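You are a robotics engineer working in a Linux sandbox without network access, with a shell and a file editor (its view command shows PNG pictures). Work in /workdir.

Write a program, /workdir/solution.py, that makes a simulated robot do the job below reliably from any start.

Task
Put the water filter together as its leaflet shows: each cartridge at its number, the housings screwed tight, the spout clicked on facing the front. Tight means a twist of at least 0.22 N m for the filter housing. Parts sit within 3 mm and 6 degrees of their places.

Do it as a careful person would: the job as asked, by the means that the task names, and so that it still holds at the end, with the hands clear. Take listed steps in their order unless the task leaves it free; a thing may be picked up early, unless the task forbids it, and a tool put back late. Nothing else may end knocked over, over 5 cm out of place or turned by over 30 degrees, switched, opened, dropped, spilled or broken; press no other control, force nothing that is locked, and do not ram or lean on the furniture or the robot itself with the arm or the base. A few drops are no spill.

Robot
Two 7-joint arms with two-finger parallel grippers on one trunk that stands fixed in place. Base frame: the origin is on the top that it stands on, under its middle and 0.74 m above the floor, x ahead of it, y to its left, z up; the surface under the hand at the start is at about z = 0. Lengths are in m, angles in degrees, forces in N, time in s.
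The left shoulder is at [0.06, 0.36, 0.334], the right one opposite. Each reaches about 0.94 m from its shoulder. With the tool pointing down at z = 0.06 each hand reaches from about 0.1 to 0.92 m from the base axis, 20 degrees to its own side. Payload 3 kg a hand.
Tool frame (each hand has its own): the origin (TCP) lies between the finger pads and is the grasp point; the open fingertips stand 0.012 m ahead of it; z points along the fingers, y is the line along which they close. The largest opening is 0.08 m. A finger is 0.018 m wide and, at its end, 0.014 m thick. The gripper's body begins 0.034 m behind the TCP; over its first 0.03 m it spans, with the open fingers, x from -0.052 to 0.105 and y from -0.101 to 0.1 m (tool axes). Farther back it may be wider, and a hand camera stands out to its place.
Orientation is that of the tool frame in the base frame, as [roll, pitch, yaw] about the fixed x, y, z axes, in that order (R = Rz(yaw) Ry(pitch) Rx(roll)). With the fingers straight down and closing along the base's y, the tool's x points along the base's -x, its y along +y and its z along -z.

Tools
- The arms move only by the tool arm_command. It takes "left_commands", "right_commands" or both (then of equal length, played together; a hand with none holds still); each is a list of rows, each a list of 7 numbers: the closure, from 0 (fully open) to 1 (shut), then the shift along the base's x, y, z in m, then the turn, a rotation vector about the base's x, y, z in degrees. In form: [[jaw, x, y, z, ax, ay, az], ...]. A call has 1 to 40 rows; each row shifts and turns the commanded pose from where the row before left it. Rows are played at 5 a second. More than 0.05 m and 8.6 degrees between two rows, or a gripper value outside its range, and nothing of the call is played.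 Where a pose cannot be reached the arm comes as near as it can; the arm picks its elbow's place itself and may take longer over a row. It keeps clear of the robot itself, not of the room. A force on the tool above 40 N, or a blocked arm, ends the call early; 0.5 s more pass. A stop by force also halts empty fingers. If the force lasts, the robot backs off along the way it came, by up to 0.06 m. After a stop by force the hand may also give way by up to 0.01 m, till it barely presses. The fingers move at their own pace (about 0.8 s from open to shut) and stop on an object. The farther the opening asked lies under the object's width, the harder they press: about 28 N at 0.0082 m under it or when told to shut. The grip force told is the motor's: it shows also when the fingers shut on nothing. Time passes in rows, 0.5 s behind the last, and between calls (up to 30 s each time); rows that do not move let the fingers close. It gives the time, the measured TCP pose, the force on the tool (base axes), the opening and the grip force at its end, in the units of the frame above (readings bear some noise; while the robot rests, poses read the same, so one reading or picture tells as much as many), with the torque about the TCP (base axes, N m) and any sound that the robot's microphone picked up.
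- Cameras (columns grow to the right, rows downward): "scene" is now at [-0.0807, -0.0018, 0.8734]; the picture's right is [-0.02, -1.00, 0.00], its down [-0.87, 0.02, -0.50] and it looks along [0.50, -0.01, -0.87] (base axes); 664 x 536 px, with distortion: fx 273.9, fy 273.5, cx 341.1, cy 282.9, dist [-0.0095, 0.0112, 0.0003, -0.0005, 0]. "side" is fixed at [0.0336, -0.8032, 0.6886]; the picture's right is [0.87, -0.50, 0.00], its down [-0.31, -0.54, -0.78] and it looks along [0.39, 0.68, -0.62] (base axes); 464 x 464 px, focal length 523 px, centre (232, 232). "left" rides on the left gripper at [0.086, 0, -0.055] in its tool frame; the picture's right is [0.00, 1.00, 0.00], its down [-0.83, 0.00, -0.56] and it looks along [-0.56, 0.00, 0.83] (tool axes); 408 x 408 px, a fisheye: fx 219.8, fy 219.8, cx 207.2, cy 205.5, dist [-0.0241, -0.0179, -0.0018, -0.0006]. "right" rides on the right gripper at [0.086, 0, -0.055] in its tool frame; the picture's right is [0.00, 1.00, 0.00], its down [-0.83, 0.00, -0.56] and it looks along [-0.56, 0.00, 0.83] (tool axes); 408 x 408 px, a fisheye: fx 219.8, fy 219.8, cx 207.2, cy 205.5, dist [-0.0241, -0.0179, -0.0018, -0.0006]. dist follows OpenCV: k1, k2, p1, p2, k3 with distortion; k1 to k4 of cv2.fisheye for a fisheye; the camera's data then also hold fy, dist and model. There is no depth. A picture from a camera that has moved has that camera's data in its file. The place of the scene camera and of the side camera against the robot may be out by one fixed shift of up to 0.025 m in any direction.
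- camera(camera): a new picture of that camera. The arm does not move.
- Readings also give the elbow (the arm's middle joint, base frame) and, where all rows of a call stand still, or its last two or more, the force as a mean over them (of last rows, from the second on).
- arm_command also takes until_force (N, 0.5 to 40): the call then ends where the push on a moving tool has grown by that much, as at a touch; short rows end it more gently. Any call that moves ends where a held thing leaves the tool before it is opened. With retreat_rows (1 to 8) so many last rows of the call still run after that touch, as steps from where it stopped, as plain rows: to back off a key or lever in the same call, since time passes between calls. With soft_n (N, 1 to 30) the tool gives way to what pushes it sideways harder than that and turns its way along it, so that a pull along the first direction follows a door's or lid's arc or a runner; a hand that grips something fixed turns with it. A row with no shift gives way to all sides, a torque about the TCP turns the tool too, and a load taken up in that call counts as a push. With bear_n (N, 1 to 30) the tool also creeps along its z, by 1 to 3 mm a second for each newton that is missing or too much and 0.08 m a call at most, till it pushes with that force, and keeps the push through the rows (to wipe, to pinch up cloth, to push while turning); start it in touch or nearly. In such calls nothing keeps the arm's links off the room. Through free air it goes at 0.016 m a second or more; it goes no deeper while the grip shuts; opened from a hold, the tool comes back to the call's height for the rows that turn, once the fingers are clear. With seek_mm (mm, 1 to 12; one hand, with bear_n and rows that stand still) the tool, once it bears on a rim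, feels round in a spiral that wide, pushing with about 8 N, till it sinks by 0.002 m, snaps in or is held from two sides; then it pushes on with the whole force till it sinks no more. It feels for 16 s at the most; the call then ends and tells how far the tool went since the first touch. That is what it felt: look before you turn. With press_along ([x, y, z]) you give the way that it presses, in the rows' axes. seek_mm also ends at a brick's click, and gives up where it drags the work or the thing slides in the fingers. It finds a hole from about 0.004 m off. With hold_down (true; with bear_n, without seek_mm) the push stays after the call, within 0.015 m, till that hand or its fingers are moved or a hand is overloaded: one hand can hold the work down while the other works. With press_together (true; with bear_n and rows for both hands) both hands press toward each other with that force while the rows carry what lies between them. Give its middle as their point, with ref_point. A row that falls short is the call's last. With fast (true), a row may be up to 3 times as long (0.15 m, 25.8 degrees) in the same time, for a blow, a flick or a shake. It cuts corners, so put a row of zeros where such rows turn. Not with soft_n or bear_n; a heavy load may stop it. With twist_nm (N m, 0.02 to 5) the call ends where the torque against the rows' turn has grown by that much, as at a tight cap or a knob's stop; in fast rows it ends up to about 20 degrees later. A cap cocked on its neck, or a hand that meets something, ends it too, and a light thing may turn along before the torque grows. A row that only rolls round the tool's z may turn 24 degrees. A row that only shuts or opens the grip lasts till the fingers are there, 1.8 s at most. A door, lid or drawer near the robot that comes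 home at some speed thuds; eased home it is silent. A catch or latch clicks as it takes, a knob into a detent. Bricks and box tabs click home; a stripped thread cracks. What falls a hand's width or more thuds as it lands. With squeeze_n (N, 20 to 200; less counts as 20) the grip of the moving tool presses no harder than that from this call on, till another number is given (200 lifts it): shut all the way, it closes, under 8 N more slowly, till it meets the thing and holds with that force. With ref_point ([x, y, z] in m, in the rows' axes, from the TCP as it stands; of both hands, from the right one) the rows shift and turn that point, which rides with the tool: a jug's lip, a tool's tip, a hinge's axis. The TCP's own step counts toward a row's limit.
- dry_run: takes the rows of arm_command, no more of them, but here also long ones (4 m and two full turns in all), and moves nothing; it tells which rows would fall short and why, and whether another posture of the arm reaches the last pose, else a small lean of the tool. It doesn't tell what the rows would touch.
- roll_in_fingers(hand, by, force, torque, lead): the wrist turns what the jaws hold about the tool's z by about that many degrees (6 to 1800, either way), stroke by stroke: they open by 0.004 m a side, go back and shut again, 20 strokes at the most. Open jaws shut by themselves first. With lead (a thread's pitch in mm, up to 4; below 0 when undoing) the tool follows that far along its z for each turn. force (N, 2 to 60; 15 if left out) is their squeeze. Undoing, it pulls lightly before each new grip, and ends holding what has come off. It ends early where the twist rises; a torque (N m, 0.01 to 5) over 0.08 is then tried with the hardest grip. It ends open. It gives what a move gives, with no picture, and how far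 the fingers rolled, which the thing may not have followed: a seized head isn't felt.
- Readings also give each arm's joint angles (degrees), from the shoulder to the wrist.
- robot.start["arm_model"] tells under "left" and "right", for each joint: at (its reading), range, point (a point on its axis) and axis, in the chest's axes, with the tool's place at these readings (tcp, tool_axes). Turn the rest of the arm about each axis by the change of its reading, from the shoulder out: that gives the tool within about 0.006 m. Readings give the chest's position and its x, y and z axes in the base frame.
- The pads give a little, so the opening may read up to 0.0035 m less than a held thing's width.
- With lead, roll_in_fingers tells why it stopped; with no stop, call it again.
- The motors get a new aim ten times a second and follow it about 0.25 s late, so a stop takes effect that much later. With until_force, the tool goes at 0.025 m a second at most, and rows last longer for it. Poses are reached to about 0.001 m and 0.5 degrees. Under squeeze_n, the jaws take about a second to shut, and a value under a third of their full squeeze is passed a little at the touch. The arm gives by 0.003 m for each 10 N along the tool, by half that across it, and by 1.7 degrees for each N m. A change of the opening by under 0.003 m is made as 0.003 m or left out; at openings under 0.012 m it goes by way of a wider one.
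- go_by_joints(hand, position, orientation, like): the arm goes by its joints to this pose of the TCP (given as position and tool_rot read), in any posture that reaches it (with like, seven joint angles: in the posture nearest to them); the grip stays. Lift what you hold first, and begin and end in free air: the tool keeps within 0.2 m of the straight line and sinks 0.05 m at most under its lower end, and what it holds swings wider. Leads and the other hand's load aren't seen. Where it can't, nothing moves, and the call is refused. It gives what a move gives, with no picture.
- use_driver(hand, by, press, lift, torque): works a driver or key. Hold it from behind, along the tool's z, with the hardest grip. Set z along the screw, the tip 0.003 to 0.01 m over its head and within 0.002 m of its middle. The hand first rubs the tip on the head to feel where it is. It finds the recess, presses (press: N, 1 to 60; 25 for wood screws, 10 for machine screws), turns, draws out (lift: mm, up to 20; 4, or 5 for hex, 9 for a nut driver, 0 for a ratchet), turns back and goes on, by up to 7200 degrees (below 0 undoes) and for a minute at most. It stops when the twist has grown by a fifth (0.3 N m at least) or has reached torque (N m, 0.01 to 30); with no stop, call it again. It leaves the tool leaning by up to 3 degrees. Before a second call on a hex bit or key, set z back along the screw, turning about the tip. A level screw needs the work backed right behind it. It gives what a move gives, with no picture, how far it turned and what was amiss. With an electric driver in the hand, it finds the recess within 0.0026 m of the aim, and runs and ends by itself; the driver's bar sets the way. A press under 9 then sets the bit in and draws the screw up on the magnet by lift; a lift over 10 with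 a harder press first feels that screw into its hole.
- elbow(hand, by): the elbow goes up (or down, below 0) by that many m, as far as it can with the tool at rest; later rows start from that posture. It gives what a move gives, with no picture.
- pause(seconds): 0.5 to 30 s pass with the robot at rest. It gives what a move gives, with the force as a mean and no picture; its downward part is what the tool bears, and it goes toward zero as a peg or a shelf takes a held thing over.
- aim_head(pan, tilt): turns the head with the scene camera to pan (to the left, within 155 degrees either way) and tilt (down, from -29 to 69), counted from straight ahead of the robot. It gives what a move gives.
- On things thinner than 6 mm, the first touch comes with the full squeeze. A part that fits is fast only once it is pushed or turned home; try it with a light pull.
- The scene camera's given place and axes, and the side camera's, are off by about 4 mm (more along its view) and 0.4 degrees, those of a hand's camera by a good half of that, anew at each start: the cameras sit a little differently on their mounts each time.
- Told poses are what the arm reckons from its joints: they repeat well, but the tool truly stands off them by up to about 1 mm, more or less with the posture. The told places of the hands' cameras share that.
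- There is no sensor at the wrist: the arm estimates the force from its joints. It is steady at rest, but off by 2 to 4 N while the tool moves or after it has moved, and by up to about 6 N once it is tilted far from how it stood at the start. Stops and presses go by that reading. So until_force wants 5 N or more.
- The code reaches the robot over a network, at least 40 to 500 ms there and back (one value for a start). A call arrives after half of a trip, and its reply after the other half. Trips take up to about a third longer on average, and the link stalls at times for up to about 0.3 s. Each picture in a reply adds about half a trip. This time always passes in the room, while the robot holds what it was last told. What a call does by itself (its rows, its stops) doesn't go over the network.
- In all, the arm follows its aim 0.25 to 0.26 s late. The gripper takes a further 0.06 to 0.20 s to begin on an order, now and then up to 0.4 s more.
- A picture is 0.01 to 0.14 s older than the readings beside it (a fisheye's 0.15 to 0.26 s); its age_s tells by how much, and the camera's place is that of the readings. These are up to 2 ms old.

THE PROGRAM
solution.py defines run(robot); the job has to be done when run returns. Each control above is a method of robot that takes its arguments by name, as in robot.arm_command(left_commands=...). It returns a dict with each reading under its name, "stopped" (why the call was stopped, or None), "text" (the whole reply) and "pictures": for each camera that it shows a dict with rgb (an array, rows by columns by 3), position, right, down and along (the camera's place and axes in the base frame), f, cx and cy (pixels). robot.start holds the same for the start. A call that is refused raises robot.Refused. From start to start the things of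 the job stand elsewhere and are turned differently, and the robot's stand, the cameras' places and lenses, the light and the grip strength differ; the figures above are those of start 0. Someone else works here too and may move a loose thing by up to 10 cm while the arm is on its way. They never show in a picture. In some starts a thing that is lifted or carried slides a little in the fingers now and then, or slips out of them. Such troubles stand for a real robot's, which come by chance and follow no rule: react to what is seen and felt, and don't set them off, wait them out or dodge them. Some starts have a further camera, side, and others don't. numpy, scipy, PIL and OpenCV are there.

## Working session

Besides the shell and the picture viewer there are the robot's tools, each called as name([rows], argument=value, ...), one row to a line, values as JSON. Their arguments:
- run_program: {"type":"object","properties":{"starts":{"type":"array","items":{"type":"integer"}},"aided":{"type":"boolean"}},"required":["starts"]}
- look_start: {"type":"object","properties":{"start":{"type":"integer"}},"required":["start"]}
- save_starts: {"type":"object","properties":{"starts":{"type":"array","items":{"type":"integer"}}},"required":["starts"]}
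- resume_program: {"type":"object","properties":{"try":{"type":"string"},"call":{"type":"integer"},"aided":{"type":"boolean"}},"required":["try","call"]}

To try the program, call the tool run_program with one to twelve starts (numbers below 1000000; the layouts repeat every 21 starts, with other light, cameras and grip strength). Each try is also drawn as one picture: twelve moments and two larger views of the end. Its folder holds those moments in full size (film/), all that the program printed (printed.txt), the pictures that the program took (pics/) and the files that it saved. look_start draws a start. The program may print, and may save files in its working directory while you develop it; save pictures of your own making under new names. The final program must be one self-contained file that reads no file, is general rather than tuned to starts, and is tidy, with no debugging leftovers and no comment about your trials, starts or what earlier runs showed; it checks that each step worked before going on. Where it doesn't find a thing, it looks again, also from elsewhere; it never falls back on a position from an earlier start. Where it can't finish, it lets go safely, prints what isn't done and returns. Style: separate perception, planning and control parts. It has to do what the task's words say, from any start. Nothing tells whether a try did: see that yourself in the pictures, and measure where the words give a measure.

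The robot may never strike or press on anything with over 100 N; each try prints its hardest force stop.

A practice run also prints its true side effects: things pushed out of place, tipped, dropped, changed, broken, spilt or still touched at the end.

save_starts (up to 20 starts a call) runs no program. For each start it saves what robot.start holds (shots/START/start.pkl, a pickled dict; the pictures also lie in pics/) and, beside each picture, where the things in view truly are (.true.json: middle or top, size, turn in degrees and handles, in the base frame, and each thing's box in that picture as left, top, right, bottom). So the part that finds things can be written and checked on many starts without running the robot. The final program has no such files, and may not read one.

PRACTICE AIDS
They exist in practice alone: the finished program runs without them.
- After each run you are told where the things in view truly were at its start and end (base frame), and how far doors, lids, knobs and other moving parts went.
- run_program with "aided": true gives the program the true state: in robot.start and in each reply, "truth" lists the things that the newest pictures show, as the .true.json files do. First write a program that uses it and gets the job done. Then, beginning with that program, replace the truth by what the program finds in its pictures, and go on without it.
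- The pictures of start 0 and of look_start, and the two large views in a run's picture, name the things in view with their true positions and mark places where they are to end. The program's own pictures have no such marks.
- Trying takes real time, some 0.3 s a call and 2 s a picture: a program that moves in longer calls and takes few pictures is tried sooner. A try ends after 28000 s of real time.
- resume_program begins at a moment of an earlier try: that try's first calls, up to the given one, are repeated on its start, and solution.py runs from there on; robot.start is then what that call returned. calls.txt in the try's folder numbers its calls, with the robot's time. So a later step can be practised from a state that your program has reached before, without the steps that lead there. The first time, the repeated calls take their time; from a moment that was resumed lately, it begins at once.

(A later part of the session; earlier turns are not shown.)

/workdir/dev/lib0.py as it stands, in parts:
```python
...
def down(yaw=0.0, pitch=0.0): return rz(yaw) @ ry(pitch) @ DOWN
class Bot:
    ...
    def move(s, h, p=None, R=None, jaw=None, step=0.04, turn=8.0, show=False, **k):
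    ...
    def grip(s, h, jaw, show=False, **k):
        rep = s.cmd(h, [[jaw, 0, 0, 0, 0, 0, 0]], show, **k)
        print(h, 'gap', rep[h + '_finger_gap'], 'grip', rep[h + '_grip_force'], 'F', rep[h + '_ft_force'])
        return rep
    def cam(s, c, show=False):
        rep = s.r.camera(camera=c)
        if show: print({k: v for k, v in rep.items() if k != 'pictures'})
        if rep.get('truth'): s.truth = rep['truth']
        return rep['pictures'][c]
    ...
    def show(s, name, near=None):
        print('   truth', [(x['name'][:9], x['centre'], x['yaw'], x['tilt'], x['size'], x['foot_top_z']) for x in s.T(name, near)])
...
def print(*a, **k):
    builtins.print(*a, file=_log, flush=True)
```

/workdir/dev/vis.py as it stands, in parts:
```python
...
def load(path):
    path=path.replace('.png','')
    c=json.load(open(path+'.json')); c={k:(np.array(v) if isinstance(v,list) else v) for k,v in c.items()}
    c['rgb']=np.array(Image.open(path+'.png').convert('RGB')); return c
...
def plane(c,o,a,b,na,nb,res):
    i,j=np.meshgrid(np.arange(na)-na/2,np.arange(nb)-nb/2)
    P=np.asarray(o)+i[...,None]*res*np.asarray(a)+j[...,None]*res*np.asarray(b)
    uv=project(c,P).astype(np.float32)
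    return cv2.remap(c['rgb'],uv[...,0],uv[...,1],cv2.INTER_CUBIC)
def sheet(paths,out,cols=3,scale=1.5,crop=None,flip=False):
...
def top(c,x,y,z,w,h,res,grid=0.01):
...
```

View /workdir/v/a.png

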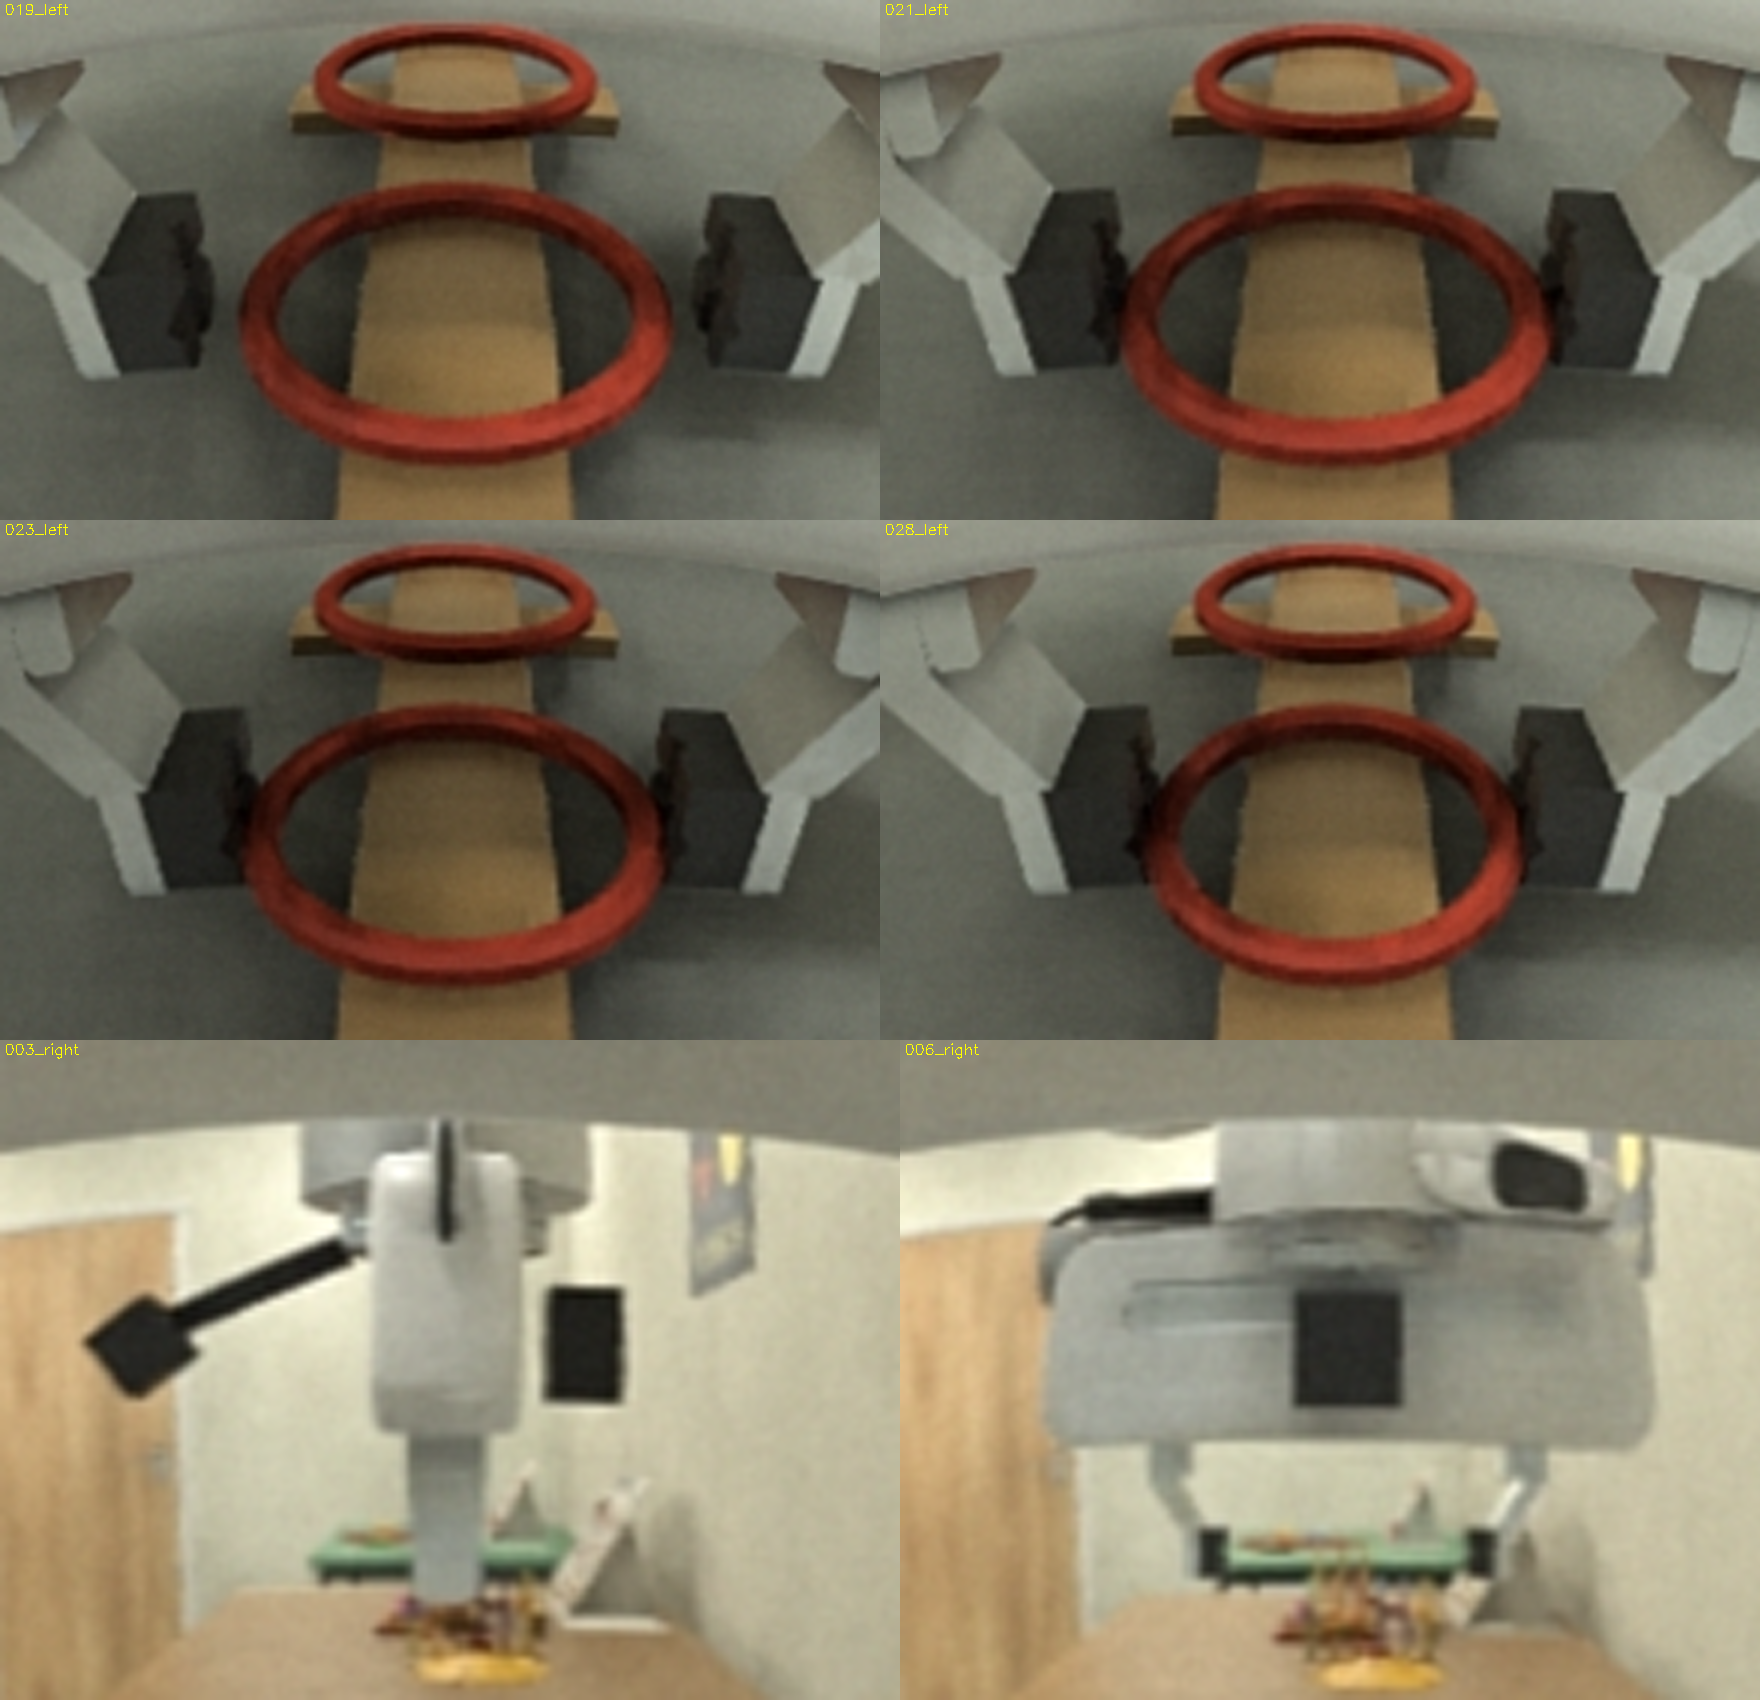

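```bash
cd /workdir; cat > dev/e3.py <<'E'
def run(robot):
    b = Bot(robot)
    b.move('left', [0.44, 0.164, 0.10], down(-3), jaw=0.2)
    for dz, w in ((0.0, 0.048), (0.004, 0.048), (0.004, 0.042), (0.007, 0.038)):
        print('--- dz', dz, 'w', w)
        b.move('left', [0.44, 0.164, 0.0205 + dz], down(-3), step=0.02)
        b.grip('left', 1 - w / 0.08)
        b.move('left', [0.44, 0.164, 0.05], step=0.01); b.cam('left'); b.show('ring', [0.44, 0.164]); print(b.last['left_grip_force'])
        b.move('left', [0.44, 0.164, 0.021 + dz], step=0.01)
        b.grip('left', 0.2)
    b.move('left', [0.44, 0.164, 0.08])
    print('--- wall')
    b.move('left', [0.512, 0.159 + 0.0235, 0.06], down(-3), jaw=1 - 0.013 / 0.08)
    b.move('left', [0.512, 0.159 + 0.0235, 0.0285], step=0.01); b.cam('left')
    b.grip('left', 1.0, squeeze_n=20); b.cam('left')
    b.move('left', [0.512, 0.159 + 0.0235, 0.08], step=0.01); b.cam('left'); b.show('ring', [0.512, 0.159]); print(b.last['left_grip_force'])
E
cat dev/lib0.py dev/e3.py > solution.py
```

```text
(no output)
```

run_program(starts=[0], aided=true)

```text
start 0: the program ran to its end; ended at 36 s after 33 calls; force stops 3, the hardest at 48 N; side effects: filter seal3 is still touched; picture: runs/006_start0/film.png
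truly, at the start (base frame, m): sealing ring middle [0.368, 0.168, 0.021], turned -93.0 degrees; sediment cartridge middle [0.362, 0.303, 0.048], turned -61.0 degrees; end cap middle [0.375, -0.506, 0.007], turned 13.0 degrees; sealing ring middle [0.44, 0.164, 0.021], turned -93.0 degrees; carbon cartridge middle [0.291, 0.143, 0.048], turned -48.0 degrees; end cap middle [0.478, -0.432, 0.007], turned 24.0 degrees; sealing ring middle [0.512, 0.159, 0.021], turned -93.0 degrees; block cartridge middle [0.492, 0.348, 0.048], turned 77.0 degrees; end cap middle [0.236, -0.396, 0.007], turned -145.0 degrees; filter housing middle [0.242, -0.228, 0.052], turned -92.0 degrees; filter housing middle [0.409, -0.342, 0.026], turned -133.0 degrees; filter housing middle [0.53, -0.291, 0.052], turned -93.0 degrees; filter spout middle [0.506, -0.053, 0.031], turned -126.0 degrees; filter leaflet middle [0.695, -0.046, 0.133], turned -92.0 degrees; seal rest middle [0.44, 0.164, 0.009], turned -93.0 degrees; water filter base middle [0.37, -0.093, 0.03], turned -90.0 degrees
truly, at the end (base frame, m): sealing ring middle [0.369, 0.172, 0.021], turned -93.0 degrees; sediment cartridge middle [0.362, 0.303, 0.048], turned -61.0 degrees; end cap middle [0.375, -0.506, 0.007], turned 13.0 degrees; sealing ring middle [0.439, 0.167, 0.021], turned -101.0 degrees; carbon cartridge middle [0.291, 0.143, 0.048], turned -48.0 degrees; end cap middle [0.478, -0.432, 0.007], turned 24.0 degrees; sealing ring middle [0.511, 0.159, 0.069], turned -99.0 degrees; block cartridge middle [0.492, 0.348, 0.048], turned 77.0 degrees; end cap middle [0.236, -0.396, 0.007], turned -145.0 degrees; filter housing middle [0.242, -0.228, 0.052], turned -92.0 degrees; filter housing middle [0.409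, -0.342, 0.026], turned -133.0 degrees; filter housing middle [0.53, -0.291, 0.052], turned -93.0 degrees; filter spout middle [0.506, -0.053, 0.031], turned -126.0 degrees; seal rest middle [0.44, 0.167, 0.009], turned -93.0 degrees; filter leaflet middle [0.695, -0.046, 0.133], turned -92.0 degrees; water filter base middle [0.37, -0.093, 0.03], turned -90.0 degrees
```

```bash
cd /workdir; cat > last.sh <<'E'
ls -d /workdir/runs/*/ | sort | tail -${1:-1}
E
R=$(sh last.sh); sed -E 's/ q \[[^]]*\]//' $R/log.txt | cut -c1-200; cd dev; python3 -c "
from vis import *
import glob
f=sorted(glob.glob('$R/pics/*.png'))[4:]
sheet(f,'../v/a.png',4,2,crop=(90,200,330,360),flip=True)
"
```

```text
left at [0.4397 0.1641 0.0997] err [-0.3  0.1 -0.3] [ 0.2 -0.   0.1] F [-0.5, 0.2, 1.1] gap 0.0639 t 2.0
--- dz 0.0 w 0.048
left at [0.4408 0.1644 0.0204] err [ 0.8  0.4 -0.1] [ 0.1  0.1 -0. ] F [0.3, -0.2, 0.4] gap 0.0639 t 3.5
left gap 0.0485 grip 1.4 F [0.3, 0.4, 1.0]
left at [0.4399 0.1648 0.0502] err [-0.1  0.8  0.2] [0. 0. 0.] F [-0.1, -1.9, -0.5] gap 0.0483 t 5.9
   truth [('sealing r', [0.439, 0.165, 0.042], -94.0, 0, [0.052, 0.052, 0.005], [0.04, 0.045])]
0.5
stopped: stopped in row 3 (left hand): the force on the tool passed its limit at 48 N (the readings are from after the stop); the commanded pose is now the measured one
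left at [0.4394 0.1645 0.0353] err [-0.6  0.5 14.3] [0. 0. 0.] F [0.0, 0.3, 3.0] gap 0.0479 t 7.4
left gap 0.0639 grip 0.1 F [-0.1, 0.4, 0.7]
--- dz 0.004 w 0.048
left at [0.4403 0.1641 0.0236] err [ 0.3  0.1 -0.9] [-0.2  0.   0. ] F [0.1, 0.7, 0.2] gap 0.0639 t 9.3
left gap 0.0483 grip 0.6 F [0.0, 0.7, 0.5]
left at [0.4397 0.1639 0.0506] err [-0.3 -0.1  0.6] [0. 0. 0.] F [0.5, 0.4, -0.7] gap 0.0483 t 11.6
   truth [('sealing r', [0.438, 0.164, 0.039], -95.0, 0, [0.052, 0.052, 0.005], [0.037, 0.042])]
1.0
stopped: stopped in row 3 (left hand): the force on the tool passed its limit at 41 N (the readings are from after the stop); the commanded pose is now the measured one
left at [0.4394 0.1645 0.0353] err [-0.6  0.5 10.3] [0. 0. 0.] F [-0.3, -0.1, 2.6] gap 0.0479 t 13.3
left gap 0.0639 grip 0.1 F [0.4, -1.0, 0.0]
--- dz 0.004 w 0.042
left at [0.44   0.1642 0.0246] err [0.  0.2 0.1] [-0.1  0.   0. ] F [-0.2, -1.5, 0.5] gap 0.0639 t 15.7
left gap 0.0423 grip 0.9 F [-0.3, -1.4, 0.2]
left at [0.4401 0.1643 0.0501] err [0.1 0.3 0.1] [0. 0. 0.] F [-0.2, -1.0, 0.5] gap 0.0423 t 18.4
   truth [('sealing r', [0.438, 0.164, 0.021], -100.0, 0, [0.052, 0.052, 0.005], [0.018, 0.023])]
0.3
stopped: stopped in row 3 (left hand): the force on the tool passed its limit at 40 N (the readings are from after the stop); the commanded pose is now the measured one
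left at [0.4403 0.1642 0.0351] err [ 0.3  0.2 10.1] [0. 0. 0.] F [-0.8, -0.8, 1.8] gap 0.042 t 19.9
left gap 0.0639 grip 0.1 F [-0.7, -0.9, 0.2]
--- dz 0.007 w 0.038
left at [0.4393 0.1637 0.0271] err [-0.7 -0.3 -0.4] [-0.1  0.1  0. ] F [-0.6, -0.5, 1.0] gap 0.0639 t 22.1
left gap 0.0386 grip 1.7 F [-0.8, -0.5, 1.8]
left at [0.44   0.1642 0.0501] err [0.  0.2 0.1] [0. 0. 0.] F [0.0, 0.2, 0.1] gap 0.0381 t 24.5
   truth [('sealing r', [0.438, 0.164, 0.021], -101.0, 0, [0.052, 0.052, 0.005], [0.018, 0.023])]
0.1
left at [0.4412 0.164  0.0351] err [1.2 0.  7.1] [ 0.1 -0.   0.1] F [-4.1, 2.8, 20.3] gap 0.0381 t 26.1
left gap 0.0639 grip 0.0 F [0.8, 0.0, -0.5]
left at [0.4389 0.1642 0.0729] err [-1.1  0.2 -7.1] [-0.1  0.  -0.1] F [-0.3, -0.1, 0.1] gap 0.0639 t 28.8
--- wall
left at [0.5125 0.1821 0.0595] err [ 0.5 -0.4 -0.5] [ 0.   0.2 -0.1] F [-0.8, 0.4, -0.4] gap 0.0129 t 29.8
left at [0.5118 0.1822 0.0302] err [-0.2 -0.3  1.7] [-0.1 -0.2  0. ] F [-0.2, -0.7, 4.1] gap 0.0131 t 31.3
left gap 0.0053 grip 16.6 F [0.4, -0.4, 3.2]
left at [0.5119 0.1824 0.0791] err [-0.1 -0.1 -0.9] [0.1 0.1 0.1] F [-0.6, 0.1, 0.4] gap 0.0053 t 35.4
   truth [('sealing r', [0.511, 0.159, 0.069], -99.0, 0, [0.052, 0.052, 0.005], [0.067, 0.072])]
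17.4
```

View /workdir/v/a.png

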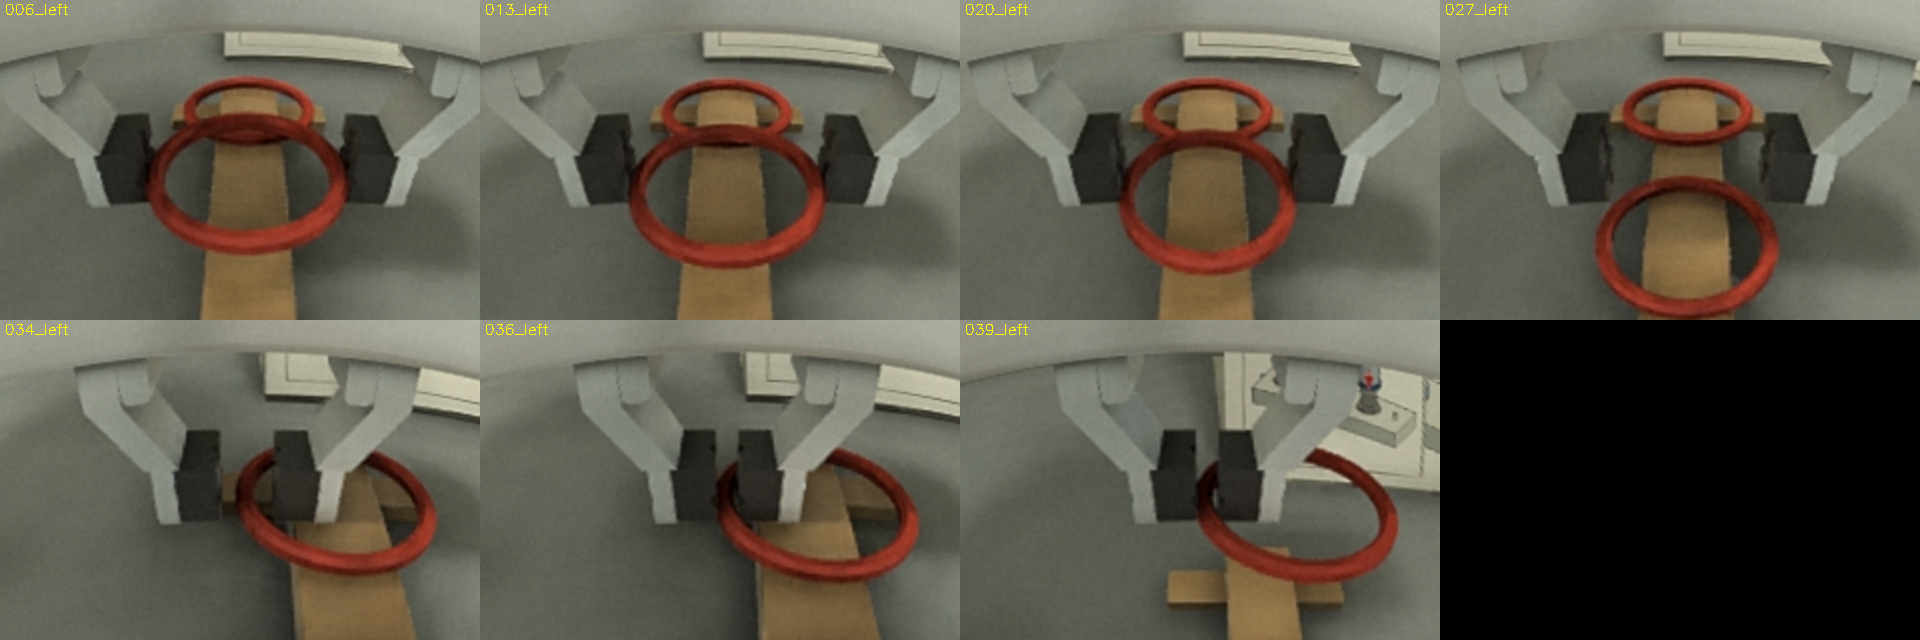

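```bash
cd /workdir/dev; python3 -c "
from vis import *
d='../runs/005_start0/pics/'
c=load(d+'019_left'); print(c['position'])
a=top(c,0.368,0.168,0.0205,0.08,0.08,0.0001,0.005)
c=load(d+'031_right'); print(c['position'])
b=top(c,0.37,-0.17,0.053,0.08,0.08,0.0001,0.005)
e=plane(c,[0.37,-0.08,0.045],[1,0,0],[0,0,-1],800,800,0.0001)
c=load('../runs/004_start0/pics/026_right')
f=plane(c,[0.37,-0.17,0.045],[0.45,-0.89,0],[0,0,-1],800,800,0.0001)
sheet([a,b,e,f],'../v/a.png',2,0.9)
"
```

```text
[0.3545 0.1694 0.0815]
[ 0.3696 -0.2197  0.1432]
```

View /workdir/v/a.png

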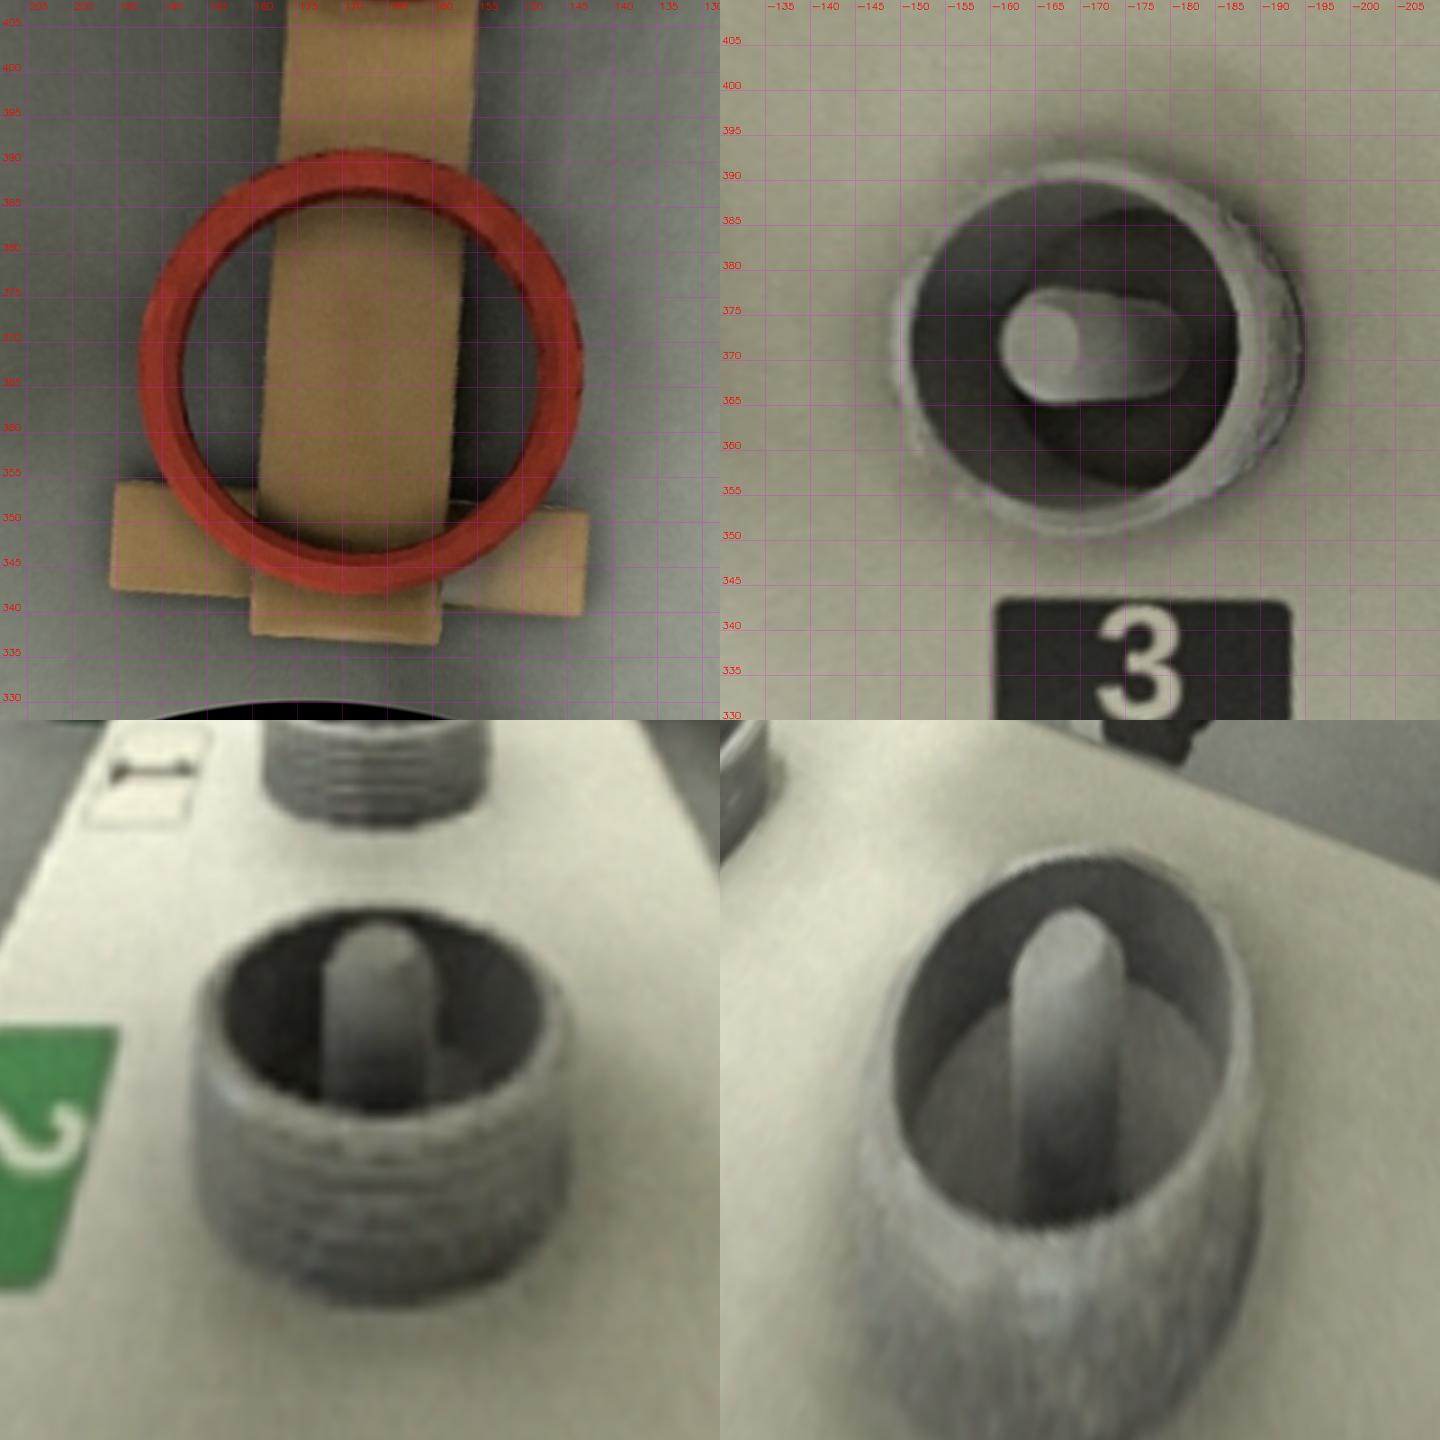

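```bash
cd /workdir; cat > dev/lib0.py <<'E'
import numpy as np, pickle, time, builtins
from scipy.spatial.transform import Rotation as Rot
DOWN = np.diag([-1.0, 1.0, -1.0])
_log = open('log.txt', 'w')
def print(*a, **k):
    builtins.print(*a, file=_log, flush=True)
def rz(a): return Rot.from_euler('z', a, degrees=True).as_matrix()
def ry(a): return Rot.from_euler('y', a, degrees=True).as_matrix()
def rx(a): return Rot.from_euler('x', a, degrees=True).as_matrix()
def down(yaw=0.0, pitch=0.0): return rz(yaw) @ ry(pitch) @ DOWN
def J(w): return 1 - w / 0.08
def extra(rep):
    return {k: v for k, v in rep.items() if not k.startswith(('left_', 'right_', 'chest', 'head', 'left j', 'right j')) and k not in ('text', 'truth', 'pictures', 'time_s', 'arm_model') and v is not None}
class Bot:
    def __init__(s, robot):
        s.r = robot; s.last = robot.start; s.truth = robot.start.get('truth')
        s.jaw = {h: max(0, 1 - s.last[h + '_finger_gap'] / 0.08) for h in ('left', 'right')}
        s.aim = {h: s.pose(h) for h in ('left', 'right')}
    def take(s, rep, show=False):
        s.last = rep
        if rep.get('truth'): s.truth = rep['truth']
        if show: print(rep['text'])
        elif extra(rep): print('  >>', extra(rep))
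        return rep
    def pose(s, h):
        return np.array(s.last[h + '_position']), Rot.from_euler('xyz', s.last[h + '_tool_rot'], degrees=True).as_matrix()
    def sync(s, h): s.aim[h] = s.pose(h)
    def st(s, h, tag=''):
        r = s.last
        print(tag, h[0], r[h + '_position'], r[h + '_tool_rot'], 'F', r[h + '_ft_force'], 'M', r[h + '_moment'], 'gap', r[h + '_finger_gap'], r[h + '_grip_force'], 't', r['time_s'])
    def cmd(s, h, rows, show=False, **k):
        rows = [[float(v) for v in r] for r in rows]
        s.jaw[h] = rows[-1][0]
        rep = s.take(s.r.arm_command(**{h + '_commands': rows}, **k), show)
        p, R = s.aim[h]
        for r in rows: p = p + r[1:4]; R = Rot.from_rotvec(r[4:7], degrees=True).as_matrix() @ R
        s.aim[h] = (p, R)
        if rep['stopped'] or 'bear_n' in k or 'soft_n' in k: s.sync(h)
        return rep
    def move(s, h, p=None, R=None, jaw=None, step=0.04, turn=8.0, show=False, fine=0, quiet=False, **k):
        p0, R0 = s.aim[h]
        p = p0 if p is None else np.array(p, float); R = R0 if R is None else R
        d = p - p0; w = Rot.from_matrix(R @ R0.T).as_rotvec(degrees=True)
        n = int(max(1, np.ceil(np.linalg.norm(d) / step), np.ceil(np.linalg.norm(w) / turn)))
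        rows = [[s.jaw[h] if jaw is None else jaw, *(d / n), *(w / n)]] * n
        for i in range(0, len(rows), 40):
            rep = s.cmd(h, rows[i:i + 40], show, **k)
            if rep['stopped']: break
        for i in range(fine):
            p1, R1 = s.pose(h)
            e = p - p1; w = Rot.from_matrix(R @ R1.T).as_rotvec(degrees=True)
            if not quiet: print('   fine', np.round(e * 1000, 1), np.round(w, 1))
            if np.linalg.norm(e) < 0.00025: break
            rep = s.cmd(h, [[s.jaw[h], *e, *w]])
        if not quiet: s.st(h)
        return rep
    def rel(s, h, d, **k): return s.move(h, s.aim[h][0] + d, **k)
    def grip(s, h, jaw, show=False, **k):
        rep = s.cmd(h, [[jaw, 0, 0, 0, 0, 0, 0]], show, **k); s.st(h, 'grip')
        return rep
    def cam(s, c, show=False):
        rep = s.r.camera(camera=c)
        if rep.get('truth'): s.truth = rep['truth']
        return rep['pictures'][c]
    def T(s, name, near=None):
        t = [x for x in s.truth if name in x['name']]
        if near is not None: t = sorted(t, key=lambda x: np.linalg.norm(np.array(x['centre'])[:len(near)] - near))[:1]
        return t
    def show(s, name, near=None):
        print('   truth', [(x['name'][:9], x['centre'], x['yaw'], x['tilt'], x['foot_top_z']) for x in s.T(name, near)])
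E
cat > dev/e4.py <<'E'
def run(robot):
    b = Bot(robot); L = 'left'
    print(robot.dry_run(left_commands=[[0, -0.4, 0.1, -0.25, 0, 0, 0]]))
    print(robot.dry_run(left_commands=[[0, -0.1, 0.0, -0.2, 0, 0, 0]]))
    b.move('right', [0.37, -0.25, 0.30], down(90, -10))
    b.move('right', [0.37, -0.20, 0.14], down(90, -10))
    b.move(L, [0.45, 0.164, 0.25], down(0), jaw=1.0)
    b.move(L, [0.40, 0.035, 0.07], down(0))
    b.move(L, [0.40, 0.035, 0.03], until_force=5, step=0.005)
    b.move(L, [0.40, 0.035, 0.10])
    rings = [(0.368, 0.168), (0.44, 0.164), (0.512, 0.159)]
    for i, (x, y) in enumerate(rings):
        b.move(L, [x, y + 0.0225, 0.15], down(0), jaw=J(0.014), quiet=True)
        b.move(L, [x, y + 0.0225, 0.04], fine=3)
        b.move(L, [x, y + 0.0225, 0.0305], step=0.005, fine=2)
        b.grip(L, 1.0, squeeze_n=20)
        b.rel(L, [0, 0, 0.12], step=0.02); b.cam(L); b.show('ring', [x, y])
        c = np.array(b.T('ring', [x, y])[0]['centre']); off = c - b.pose(L)[0]
        neck = np.array([0.37, 0.01 - 0.09 * i])
        if i == 1: b.move('right', [0.37, -0.25, 0.25], quiet=True); b.move('right', [0.37, -0.4, 0.25], quiet=True)
        b.move(L, [*(neck - off[:2]), 0.15], quiet=True)
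        b.move(L, [*(neck - off[:2]), 0.0735], fine=3); b.cam(L); b.show('ring', neck)
        if i == 0: b.cam('right')
        b.grip(L, J(0.014)); b.cam(L); b.show('ring', neck)
        b.rel(L, [0, 0, 0.07], quiet=True); b.cam(L); b.show('ring', neck)
        if i == 0: b.cam('right')
E
cat dev/lib0.py dev/e4.py > solution.py
```

```text
(no output)
```

run_program(starts=[0], aided=true)

```text
start 0: the program ran to its end; ended at 80 s after 75 calls; force stops 2, the hardest at 73 N; side effects: none; picture: runs/007_start0/film.png
truly, at the start (base frame, m): sealing ring middle [0.368, 0.168, 0.021], turned -93.0 degrees; sediment cartridge middle [0.362, 0.303, 0.048], turned -61.0 degrees; end cap middle [0.375, -0.506, 0.007], turned 13.0 degrees; sealing ring middle [0.44, 0.164, 0.021], turned -93.0 degrees; carbon cartridge middle [0.291, 0.143, 0.048], turned -48.0 degrees; end cap middle [0.478, -0.432, 0.007], turned 24.0 degrees; sealing ring middle [0.512, 0.159, 0.021], turned -93.0 degrees; block cartridge middle [0.492, 0.348, 0.048], turned 77.0 degrees; end cap middle [0.236, -0.396, 0.007], turned -145.0 degrees; filter housing middle [0.242, -0.228, 0.052], turned -92.0 degrees; filter housing middle [0.409, -0.342, 0.026], turned -133.0 degrees; filter housing middle [0.53, -0.291, 0.052], turned -93.0 degrees; filter spout middle [0.506, -0.053, 0.031], turned -126.0 degrees; filter leaflet middle [0.695, -0.046, 0.133], turned -92.0 degrees; seal rest middle [0.44, 0.164, 0.009], turned -93.0 degrees; water filter base middle [0.37, -0.093, 0.03], turned -90.0 degrees
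truly, at the end (base frame, m): sealing ring middle [0.369, 0.011, 0.049], turned -92.0 degrees; sediment cartridge middle [0.362, 0.307, 0.048], turned -61.0 degrees; end cap middle [0.375, -0.506, 0.007], turned 13.0 degrees; sealing ring middle [0.37, -0.078, 0.041], turned -77.0 degrees; carbon cartridge middle [0.291, 0.143, 0.048], turned -48.0 degrees; end cap middle [0.478, -0.432, 0.007], turned 24.0 degrees; sealing ring middle [0.369, -0.17, 0.051], turned -97.0 degrees; block cartridge middle [0.492, 0.348, 0.048], turned 77.0 degrees; end cap middle [0.236, -0.396, 0.007], turned -145.0 degrees; filter housing middle [0.242, -0.228, 0.052], turned -92.0 degrees; filter housing middle [0.409, -0.342, 0.026], turned -133.0 degrees; filter housing middle [0.53, -0.291, 0.052], turned -93.0 degrees; filter spout middle [0.506, -0.053, 0.031], turned -126.0 degrees; water filter base middle [0.37, -0.093, 0.03], turned -90.0 degrees; filter leaflet middle [0.695, -0.046, 0.133], turned -92.0 degrees; seal rest middle [0.438, 0.168, 0.009], turned -95.0 degrees
```

```bash
cd /workdir; R=$(sh last.sh); cut -c1-700 $R/log.txt; cd dev; python3 -c "
from vis import *
import glob
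f=sorted(glob.glob('$R/pics/*.png'))[4:]
sheet(f,'../v/a.png',5,1.6,crop=(80,170,330,370),flip=True)
"
```

```text
{'stopped': None, 'text': 'left hand would fall short: row 1 (row 1: joint 4 at its end (1 is at the shoulder); short by 0.161 m and 0.0 degrees; no clear posture reaches the last pose from here)', 'left hand would fall short': 'row 1 (row 1: joint 4 at its end (1 is at the shoulder); short by 0.161 m and 0.0 degrees; no clear posture reaches the last pose from here)', 'truth': [{'name': 'sealing ring', 'centre': [0.368, 0.168, 0.021], 'size': [0.052, 0.052, 0.005], 'yaw': -93.0, 'tilt': 0, 'foot_top_z': [0.018, 0.023]}, {'name': 'sediment cartridge', 'centre': [0.362, 0.303, 0.048], 'size': [0.034, 0.034, 0.095], 'yaw': -61.0, 'tilt': 0, 'foot_top_z': [0.0, 0.095]}, {'name': 'end cap', 'cen
{'stopped': None, 'text': 'every row is in reach', 'every row is in reach': '', 'truth': [{'name': 'sealing ring', 'centre': [0.368, 0.168, 0.021], 'size': [0.052, 0.052, 0.005], 'yaw': -93.0, 'tilt': 0, 'foot_top_z': [0.018, 0.023]}, {'name': 'sediment cartridge', 'centre': [0.362, 0.303, 0.048], 'size': [0.034, 0.034, 0.095], 'yaw': -61.0, 'tilt': 0, 'foot_top_z': [0.0, 0.095]}, {'name': 'end cap', 'centre': [0.375, -0.506, 0.007], 'size': [0.04, 0.04, 0.014], 'yaw': 13.0, 'tilt': 0, 'foot_top_z': [0.0, 0.014]}, {'name': 'sealing ring', 'centre': [0.44, 0.164, 0.021], 'size': [0.052, 0.052, 0.005], 'yaw': -93.0, 'tilt': 0, 'foot_top_z': [0.018, 0.023]}, {'name': 'carbon cartridge', 'centre
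 r [0.369, -0.2496, 0.2999] [-179.7, 10.0, -89.5] F [0.4, 0.9, 0.7] M [-0.12, 0.08, -0.02] gap 0.0801 0.0 t 3.4
 r [0.3697, -0.1996, 0.1401] [-179.9, 9.9, -89.7] F [-1.7, 0.2, 0.4] M [-0.14, 0.02, -0.01] gap 0.0801 0.1 t 5.0
 l [0.45, 0.1641, 0.2498] [-179.9, 0.3, -179.9] F [0.3, -0.2, 1.3] M [-0.14, 0.31, -0.19] gap 0.0 21.1 t 6.5
 l [0.3998, 0.0348, 0.0701] [179.9, 0.0, -179.9] F [0.1, 0.9, 0.4] M [-0.13, 0.14, -0.09] gap 0.0 20.9 t 8.3
  >> {'stopped': 'stopped in row 7 (left hand): the force on the tool passed its limit at 73 N (the readings are from after the stop); the commanded pose is now the measured one', 'stops so far': '1, the hardest at 73 N', 'stopped in row 7 (left hand)': 'the force on the tool passed its limit at 73 N (the readings are from after the stop); the commanded pose is now the measured one'}
 l [0.401, 0.0337, 0.0549] [-179.8, 0.4, -179.9] F [0.6, -3.5, 2.3] M [0.1, 0.34, -0.15] gap 0.0 0.1 t 10.3
  >> {'stops so far': '1, the hardest at 73 N'}
 l [0.3986, 0.0368, 0.0956] [-179.8, 0.2, -179.8] F [0.2, -0.8, 0.2] M [-0.13, 0.27, -0.11] gap 0.0 0.1 t 11.3
  >> {'stops so far': '1, the hardest at 73 N'}
  >> {'stops so far': '1, the hardest at 73 N'}
   fine [ 0.5 -0.9  4.2] [-0.2 -0.2  0. ]
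  >> {'stops so far': '1, the hardest at 73 N'}
   fine [-0.3  0.   0.5] [-0.1 -0.1 -0.1]
  >> {'stops so far': '1, the hardest at 73 N'}
   fine [-0.2 -0.3 -0.2] [ 0.4 -0.2 -0. ]
  >> {'stops so far': '1, the hardest at 73 N'}
 l [0.3681, 0.1907, 0.0401] [179.8, 0.4, -180.0] F [0.5, -0.7, 0.5] M [-0.1, 0.31, -0.14] gap 0.0139 0.1 t 16.9
  >> {'stops so far': '1, the hardest at 73 N'}
   fine [ 0.1 -1.1  0.3] [ 0.2 -0.2 -0.1]
  >> {'stops so far': '1, the hardest at 73 N'}
   fine [-0.7  0.4  0.3] [ 0.1 -0.1 -0. ]
  >> {'stops so far': '1, the hardest at 73 N'}
 l [0.3687, 0.1902, 0.0303] [179.9, 0.6, 179.9] F [1.8, 0.7, 12.1] M [-0.48, 0.42, 0.02] gap 0.0141 0.3 t 20.0
  >> {'stops so far': '1, the hardest at 73 N'}
grip l [0.3681, 0.1898, 0.0302] [-179.9, 0.5, 179.9] F [-0.4, -0.1, 12.9] M [-0.38, 0.45, 0.05] gap 0.0053 16.1 t 21.7
  >> {'stops so far': '1, the hardest at 73 N'}
 l [0.3664, 0.1912, 0.1465] [179.5, 0.5, -180.0] F [0.2, 0.8, -0.2] M [-0.06, 0.24, -0.11] gap 0.0053 15.9 t 23.6
   truth [('sealing r', [0.367, 0.168, 0.136], -94.0, 0, [0.134, 0.139])]
  >> {'stops so far': '1, the hardest at 73 N'}
  >> {'stopped': 'stopped in row 2 (left hand): the force on the tool passed its limit at 70 N (the readings are from after the stop); the commanded pose is now the measured one', 'stops so far': '2, the hardest at 73 N', 'stopped in row 2 (left hand)': 'the force on the tool passed its limit at 70 N (the readings are from after the stop); the commanded pose is now the measured one'}
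   fine [ 1.  -1.2  3.2] [-0.1 -0.3 -0.1]
  >> {'stops so far': '2, the hardest at 73 N'}
   fine [-0.7 -0.2 -0.5] [-0.1 -0.3 -0.1]
  >> {'stops so far': '2, the hardest at 73 N'}
   fine [ 0.2 -0.1  0.3] [-0.1  0.2 -0.1]
  >> {'stops so far': '2, the hardest at 73 N'}
 l [0.3693, 0.0333, 0.0733] [179.5, 1.0, 179.9] F [-0.3, -0.4, 1.7] M [-0.1, 0.29, -0.19] gap 0.0053 16.2 t 29.4
   truth [('sealing r', [0.369, 0.01, 0.063], -94.0, 1, [0.06, 0.066])]
  >> {'stops so far': '2, the hardest at 73 N'}
grip l [0.3692, 0.0332, 0.0732] [179.5, 0.7, 179.5] F [-0.4, 0.1, 0.1] M [-0.18, 0.31, -0.23] gap 0.0143 0.0 t 31.0
   truth [('sealing r', [0.369, 0.011, 0.049], -92.0, 19, [0.035, 0.064])]
  >> {'stops so far': '2, the hardest at 73 N'}
   truth [('sealing r', [0.369, 0.011, 0.049], -92.0, 19, [0.035, 0.064])]
  >> {'stops so far': '2, the hardest at 73 N'}
  >> {'stops so far': '2, the hardest at 73 N'}
   fine [ 0.1 -0.9  0.5] [-0.2  0.   0.2]
  >> {'stops so far': '2, the hardest at 73 N'}
   fine [0.2 0.9 0.3] [-0.1  0.1 -0.3]
  >> {'stops so far': '2, the hardest at 73 N'}
   fine [ 0.1  0.5 -0.1] [ 0.2 -0.3  0.2]
  >> {'stops so far': '2, the hardest at 73 N'}
 l [0.4406, 0.1873, 0.0404] [-179.8, 0.2, 179.9] F [-0.2, -0.9, -0.1] M [-0.01, 0.15, -0.04] gap 0.0143 0.1 t 38.5
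  >> {'stops so far': '2, the hardest at 73 N'}
   fine [-0.5  0.2  0.1] [0.1 0.  0.3]
  >> {'stops so far': '2, the hardest at 73 N'}
   fine [ 0.5 -0.1  0.3] [ 0.1  0.  -0.2]
  >> {'stops so far': '2, the hardest at 73 N'}
 l [0.4409, 0.1867, 0.0304] [179.7, 0.2, -179.6] F [0.0, -1.1, 1.0] M [0.19, 0.2, -0.05] gap 0.0143 0.0 t 41.6
  >> {'stops so far': '2, the hardest at 73 N'}
grip l [0.4406, 0.1866, 0.0304] [179.7, 0.2, -179.6] F [-0.4, 0.4, 0.9] M [-0.12, 0.23, -0.03] gap 0.0048 17.0 t 43.5
  >> {'stops so far': '2, the hardest at 73 N'}
 l [0.4397, 0.1867, 0.1508] [179.7, 0.1, -179.7] F [-0.5, -0.1, 0.3] M [0.07, 0.09, -0.36] gap 0.0048 17.0 t 45.4
   truth [('sealing r', [0.44, 0.163, 0.141], -90.0, 0, [0.138, 0.144])]
  >> {'stops so far': '2, the hardest at 73 N'}
  >> {'stops so far': '2, the hardest at 73 N'}
  >> {'stops so far': '2, the hardest at 73 N'}
  >> {'stops so far': '2, the hardest at 73 N'}
   fine [-0.3  0.3  0. ] [-0.  -0.1  0.1]
  >> {'stops so far': '2, the hardest at 73 N'}
   fine [-0.4  0.  -0.1] [-0.  -0.1  0.2]
  >> {'stops so far': '2, the hardest at 73 N'}
   fine [-0.4  0.  -0.1] [-0.  -0.1 -0.4]
  >> {'stops so far': '2, the hardest at 73 N'}
 l [0.3689, -0.0564, 0.0734] [179.9, 0.1, -180.0] F [0.1, -0.4, 0.1] M [0.08, 0.1, -0.07] gap 0.0048 17.4 t 54.3
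   truth [('sealing r', [0.369, -0.08, 0.064], -90.0, 0, [0.061, 0.066])]
  >> {'stops so far': '2, the hardest at 73 N'}
grip l [0.369, -0.0564, 0.0734] [179.9, 0.1, -180.0] F [0.1, -0.4, 0.1] M [0.06, 0.09, -0.07] gap 0.0138 0.0 t 56.1
   truth [('sealing r', [0.369, -0.084, 0.064], -89.0, 1, [0.061, 0.067])]
  >> {'stops so far': '2, the hardest at 73 N'}
   truth [('sealing r', [0.37, -0.078, 0.041], -77.0, 0, [0.038, 0.043])]
  >> {'stops so far': '2, the hardest at 73 N'}
  >> {'stops so far': '2, the hardest at 73 N'}
   fine [-0.3  0.5 -0.7] [-0.2 -0.1 -0.1]
  >> {'stops so far': '2, the hardest at 73 N'}
   fine [-0.3  0.6  0.6] [-0.2 -0.1 -0.1]
  >> {'stops so far': '2, the hardest at 73 N'}
   fine [-0.2 -0.6  0.4] [ 0.3 -0.1  0.4]
  >> {'stops so far': '2, the hardest at 73 N'}
 l [0.5121, 0.1819, 0.0403] [179.9, -0.1, -179.9] F [-0.7, 0.2, -1.4] M [-0.14, 0.17, -0.1] gap 0.0138 0.0 t 63.7
  >> {'stops so far': '2, the hardest at 73 N'}
   fine [-0.9  0.5 -0.1] [-0.3 -0.4  0.1]
  >> {'stops so far': '2, the hardest at 73 N'}
   fine [ 0.1 -0.8  0. ] [0.3 0.2 0.1]
  >> {'stops so far': '2, the hardest at 73 N'}
 l [0.5121, 0.181, 0.0302] [180.0, 0.5, -179.5] F [-0.2, 0.1, -0.2] M [-0.1, 0.28, -0.1] gap 0.0138 0.1 t 66.5
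  >> {'stops so far': '2, the hardest at 73 N'}
grip l [0.5119, 0.1809, 0.03] [180.0, 0.4, -179.5] F [-0.3, 0.1, -0.2] M [-0.11, 0.25, -0.13] gap 0.0049 16.7 t 68.2
  >> {'stops so far': '2, the hardest at 73 N'}
 l [0.5114, 0.1809, 0.1505] [180.0, 0.4, -179.6] F [1.0, 0.8, -0.3] M [-0.25, 0.39, -0.13] gap 0.0049 16.4 t 70.3
   truth [('sealing r', [0.512, 0.157, 0.141], -90.0, 0, [0.138, 0.143])]
  >> {'stops so far': '2, the hardest at 73 N'}
  >> {'stops so far': '2, the hardest at 73 N'}
   fine [-0.7 -0.2 -0.5] [-0.1 -0.1 -0.1]
  >> {'stops so far': '2, the hardest at 73 N'}
   fine [ 0.8  1.1 -0.6] [-0.1 -0.1 -0. ]
  >> {'stops so far': '2, the hardest at 73 N'}
   fine [-0.4 -0.1  0.5] [-0.1 -0.1 -0.1]
  >> {'stops so far': '2, the hardest at 73 N'}
 l [0.3697, -0.1461, 0.0731] [180.0, 0.4, -179.5] F [-0.4, -0.5, 0.3] M [-0.21, 0.18, -0.18] gap 0.0049 16.8 t 76.8
   truth [('sealing r', [0.37, -0.169, 0.063], -91.0, 0, [0.061, 0.066])]
  >> {'stops so far': '2, the hardest at 73 N'}
grip l [0.3696, -0.1461, 0.0734] [180.0, 0.4, -179.5] F [-0.3, -0.1, 1.0] M [-0.21, 0.24, -0.26] gap 0.0139 0.1 t 78.6
   truth [('sealing r', [0.369, -0.17, 0.051], -97.0, 23, [0.034, 0.067])]
  >> {'stops so far': '2, the hardest at 73 N'}
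   truth [('sealing r', [0.369, -0.17, 0.051], -97.0, 23, [0.034, 0.067])]
```

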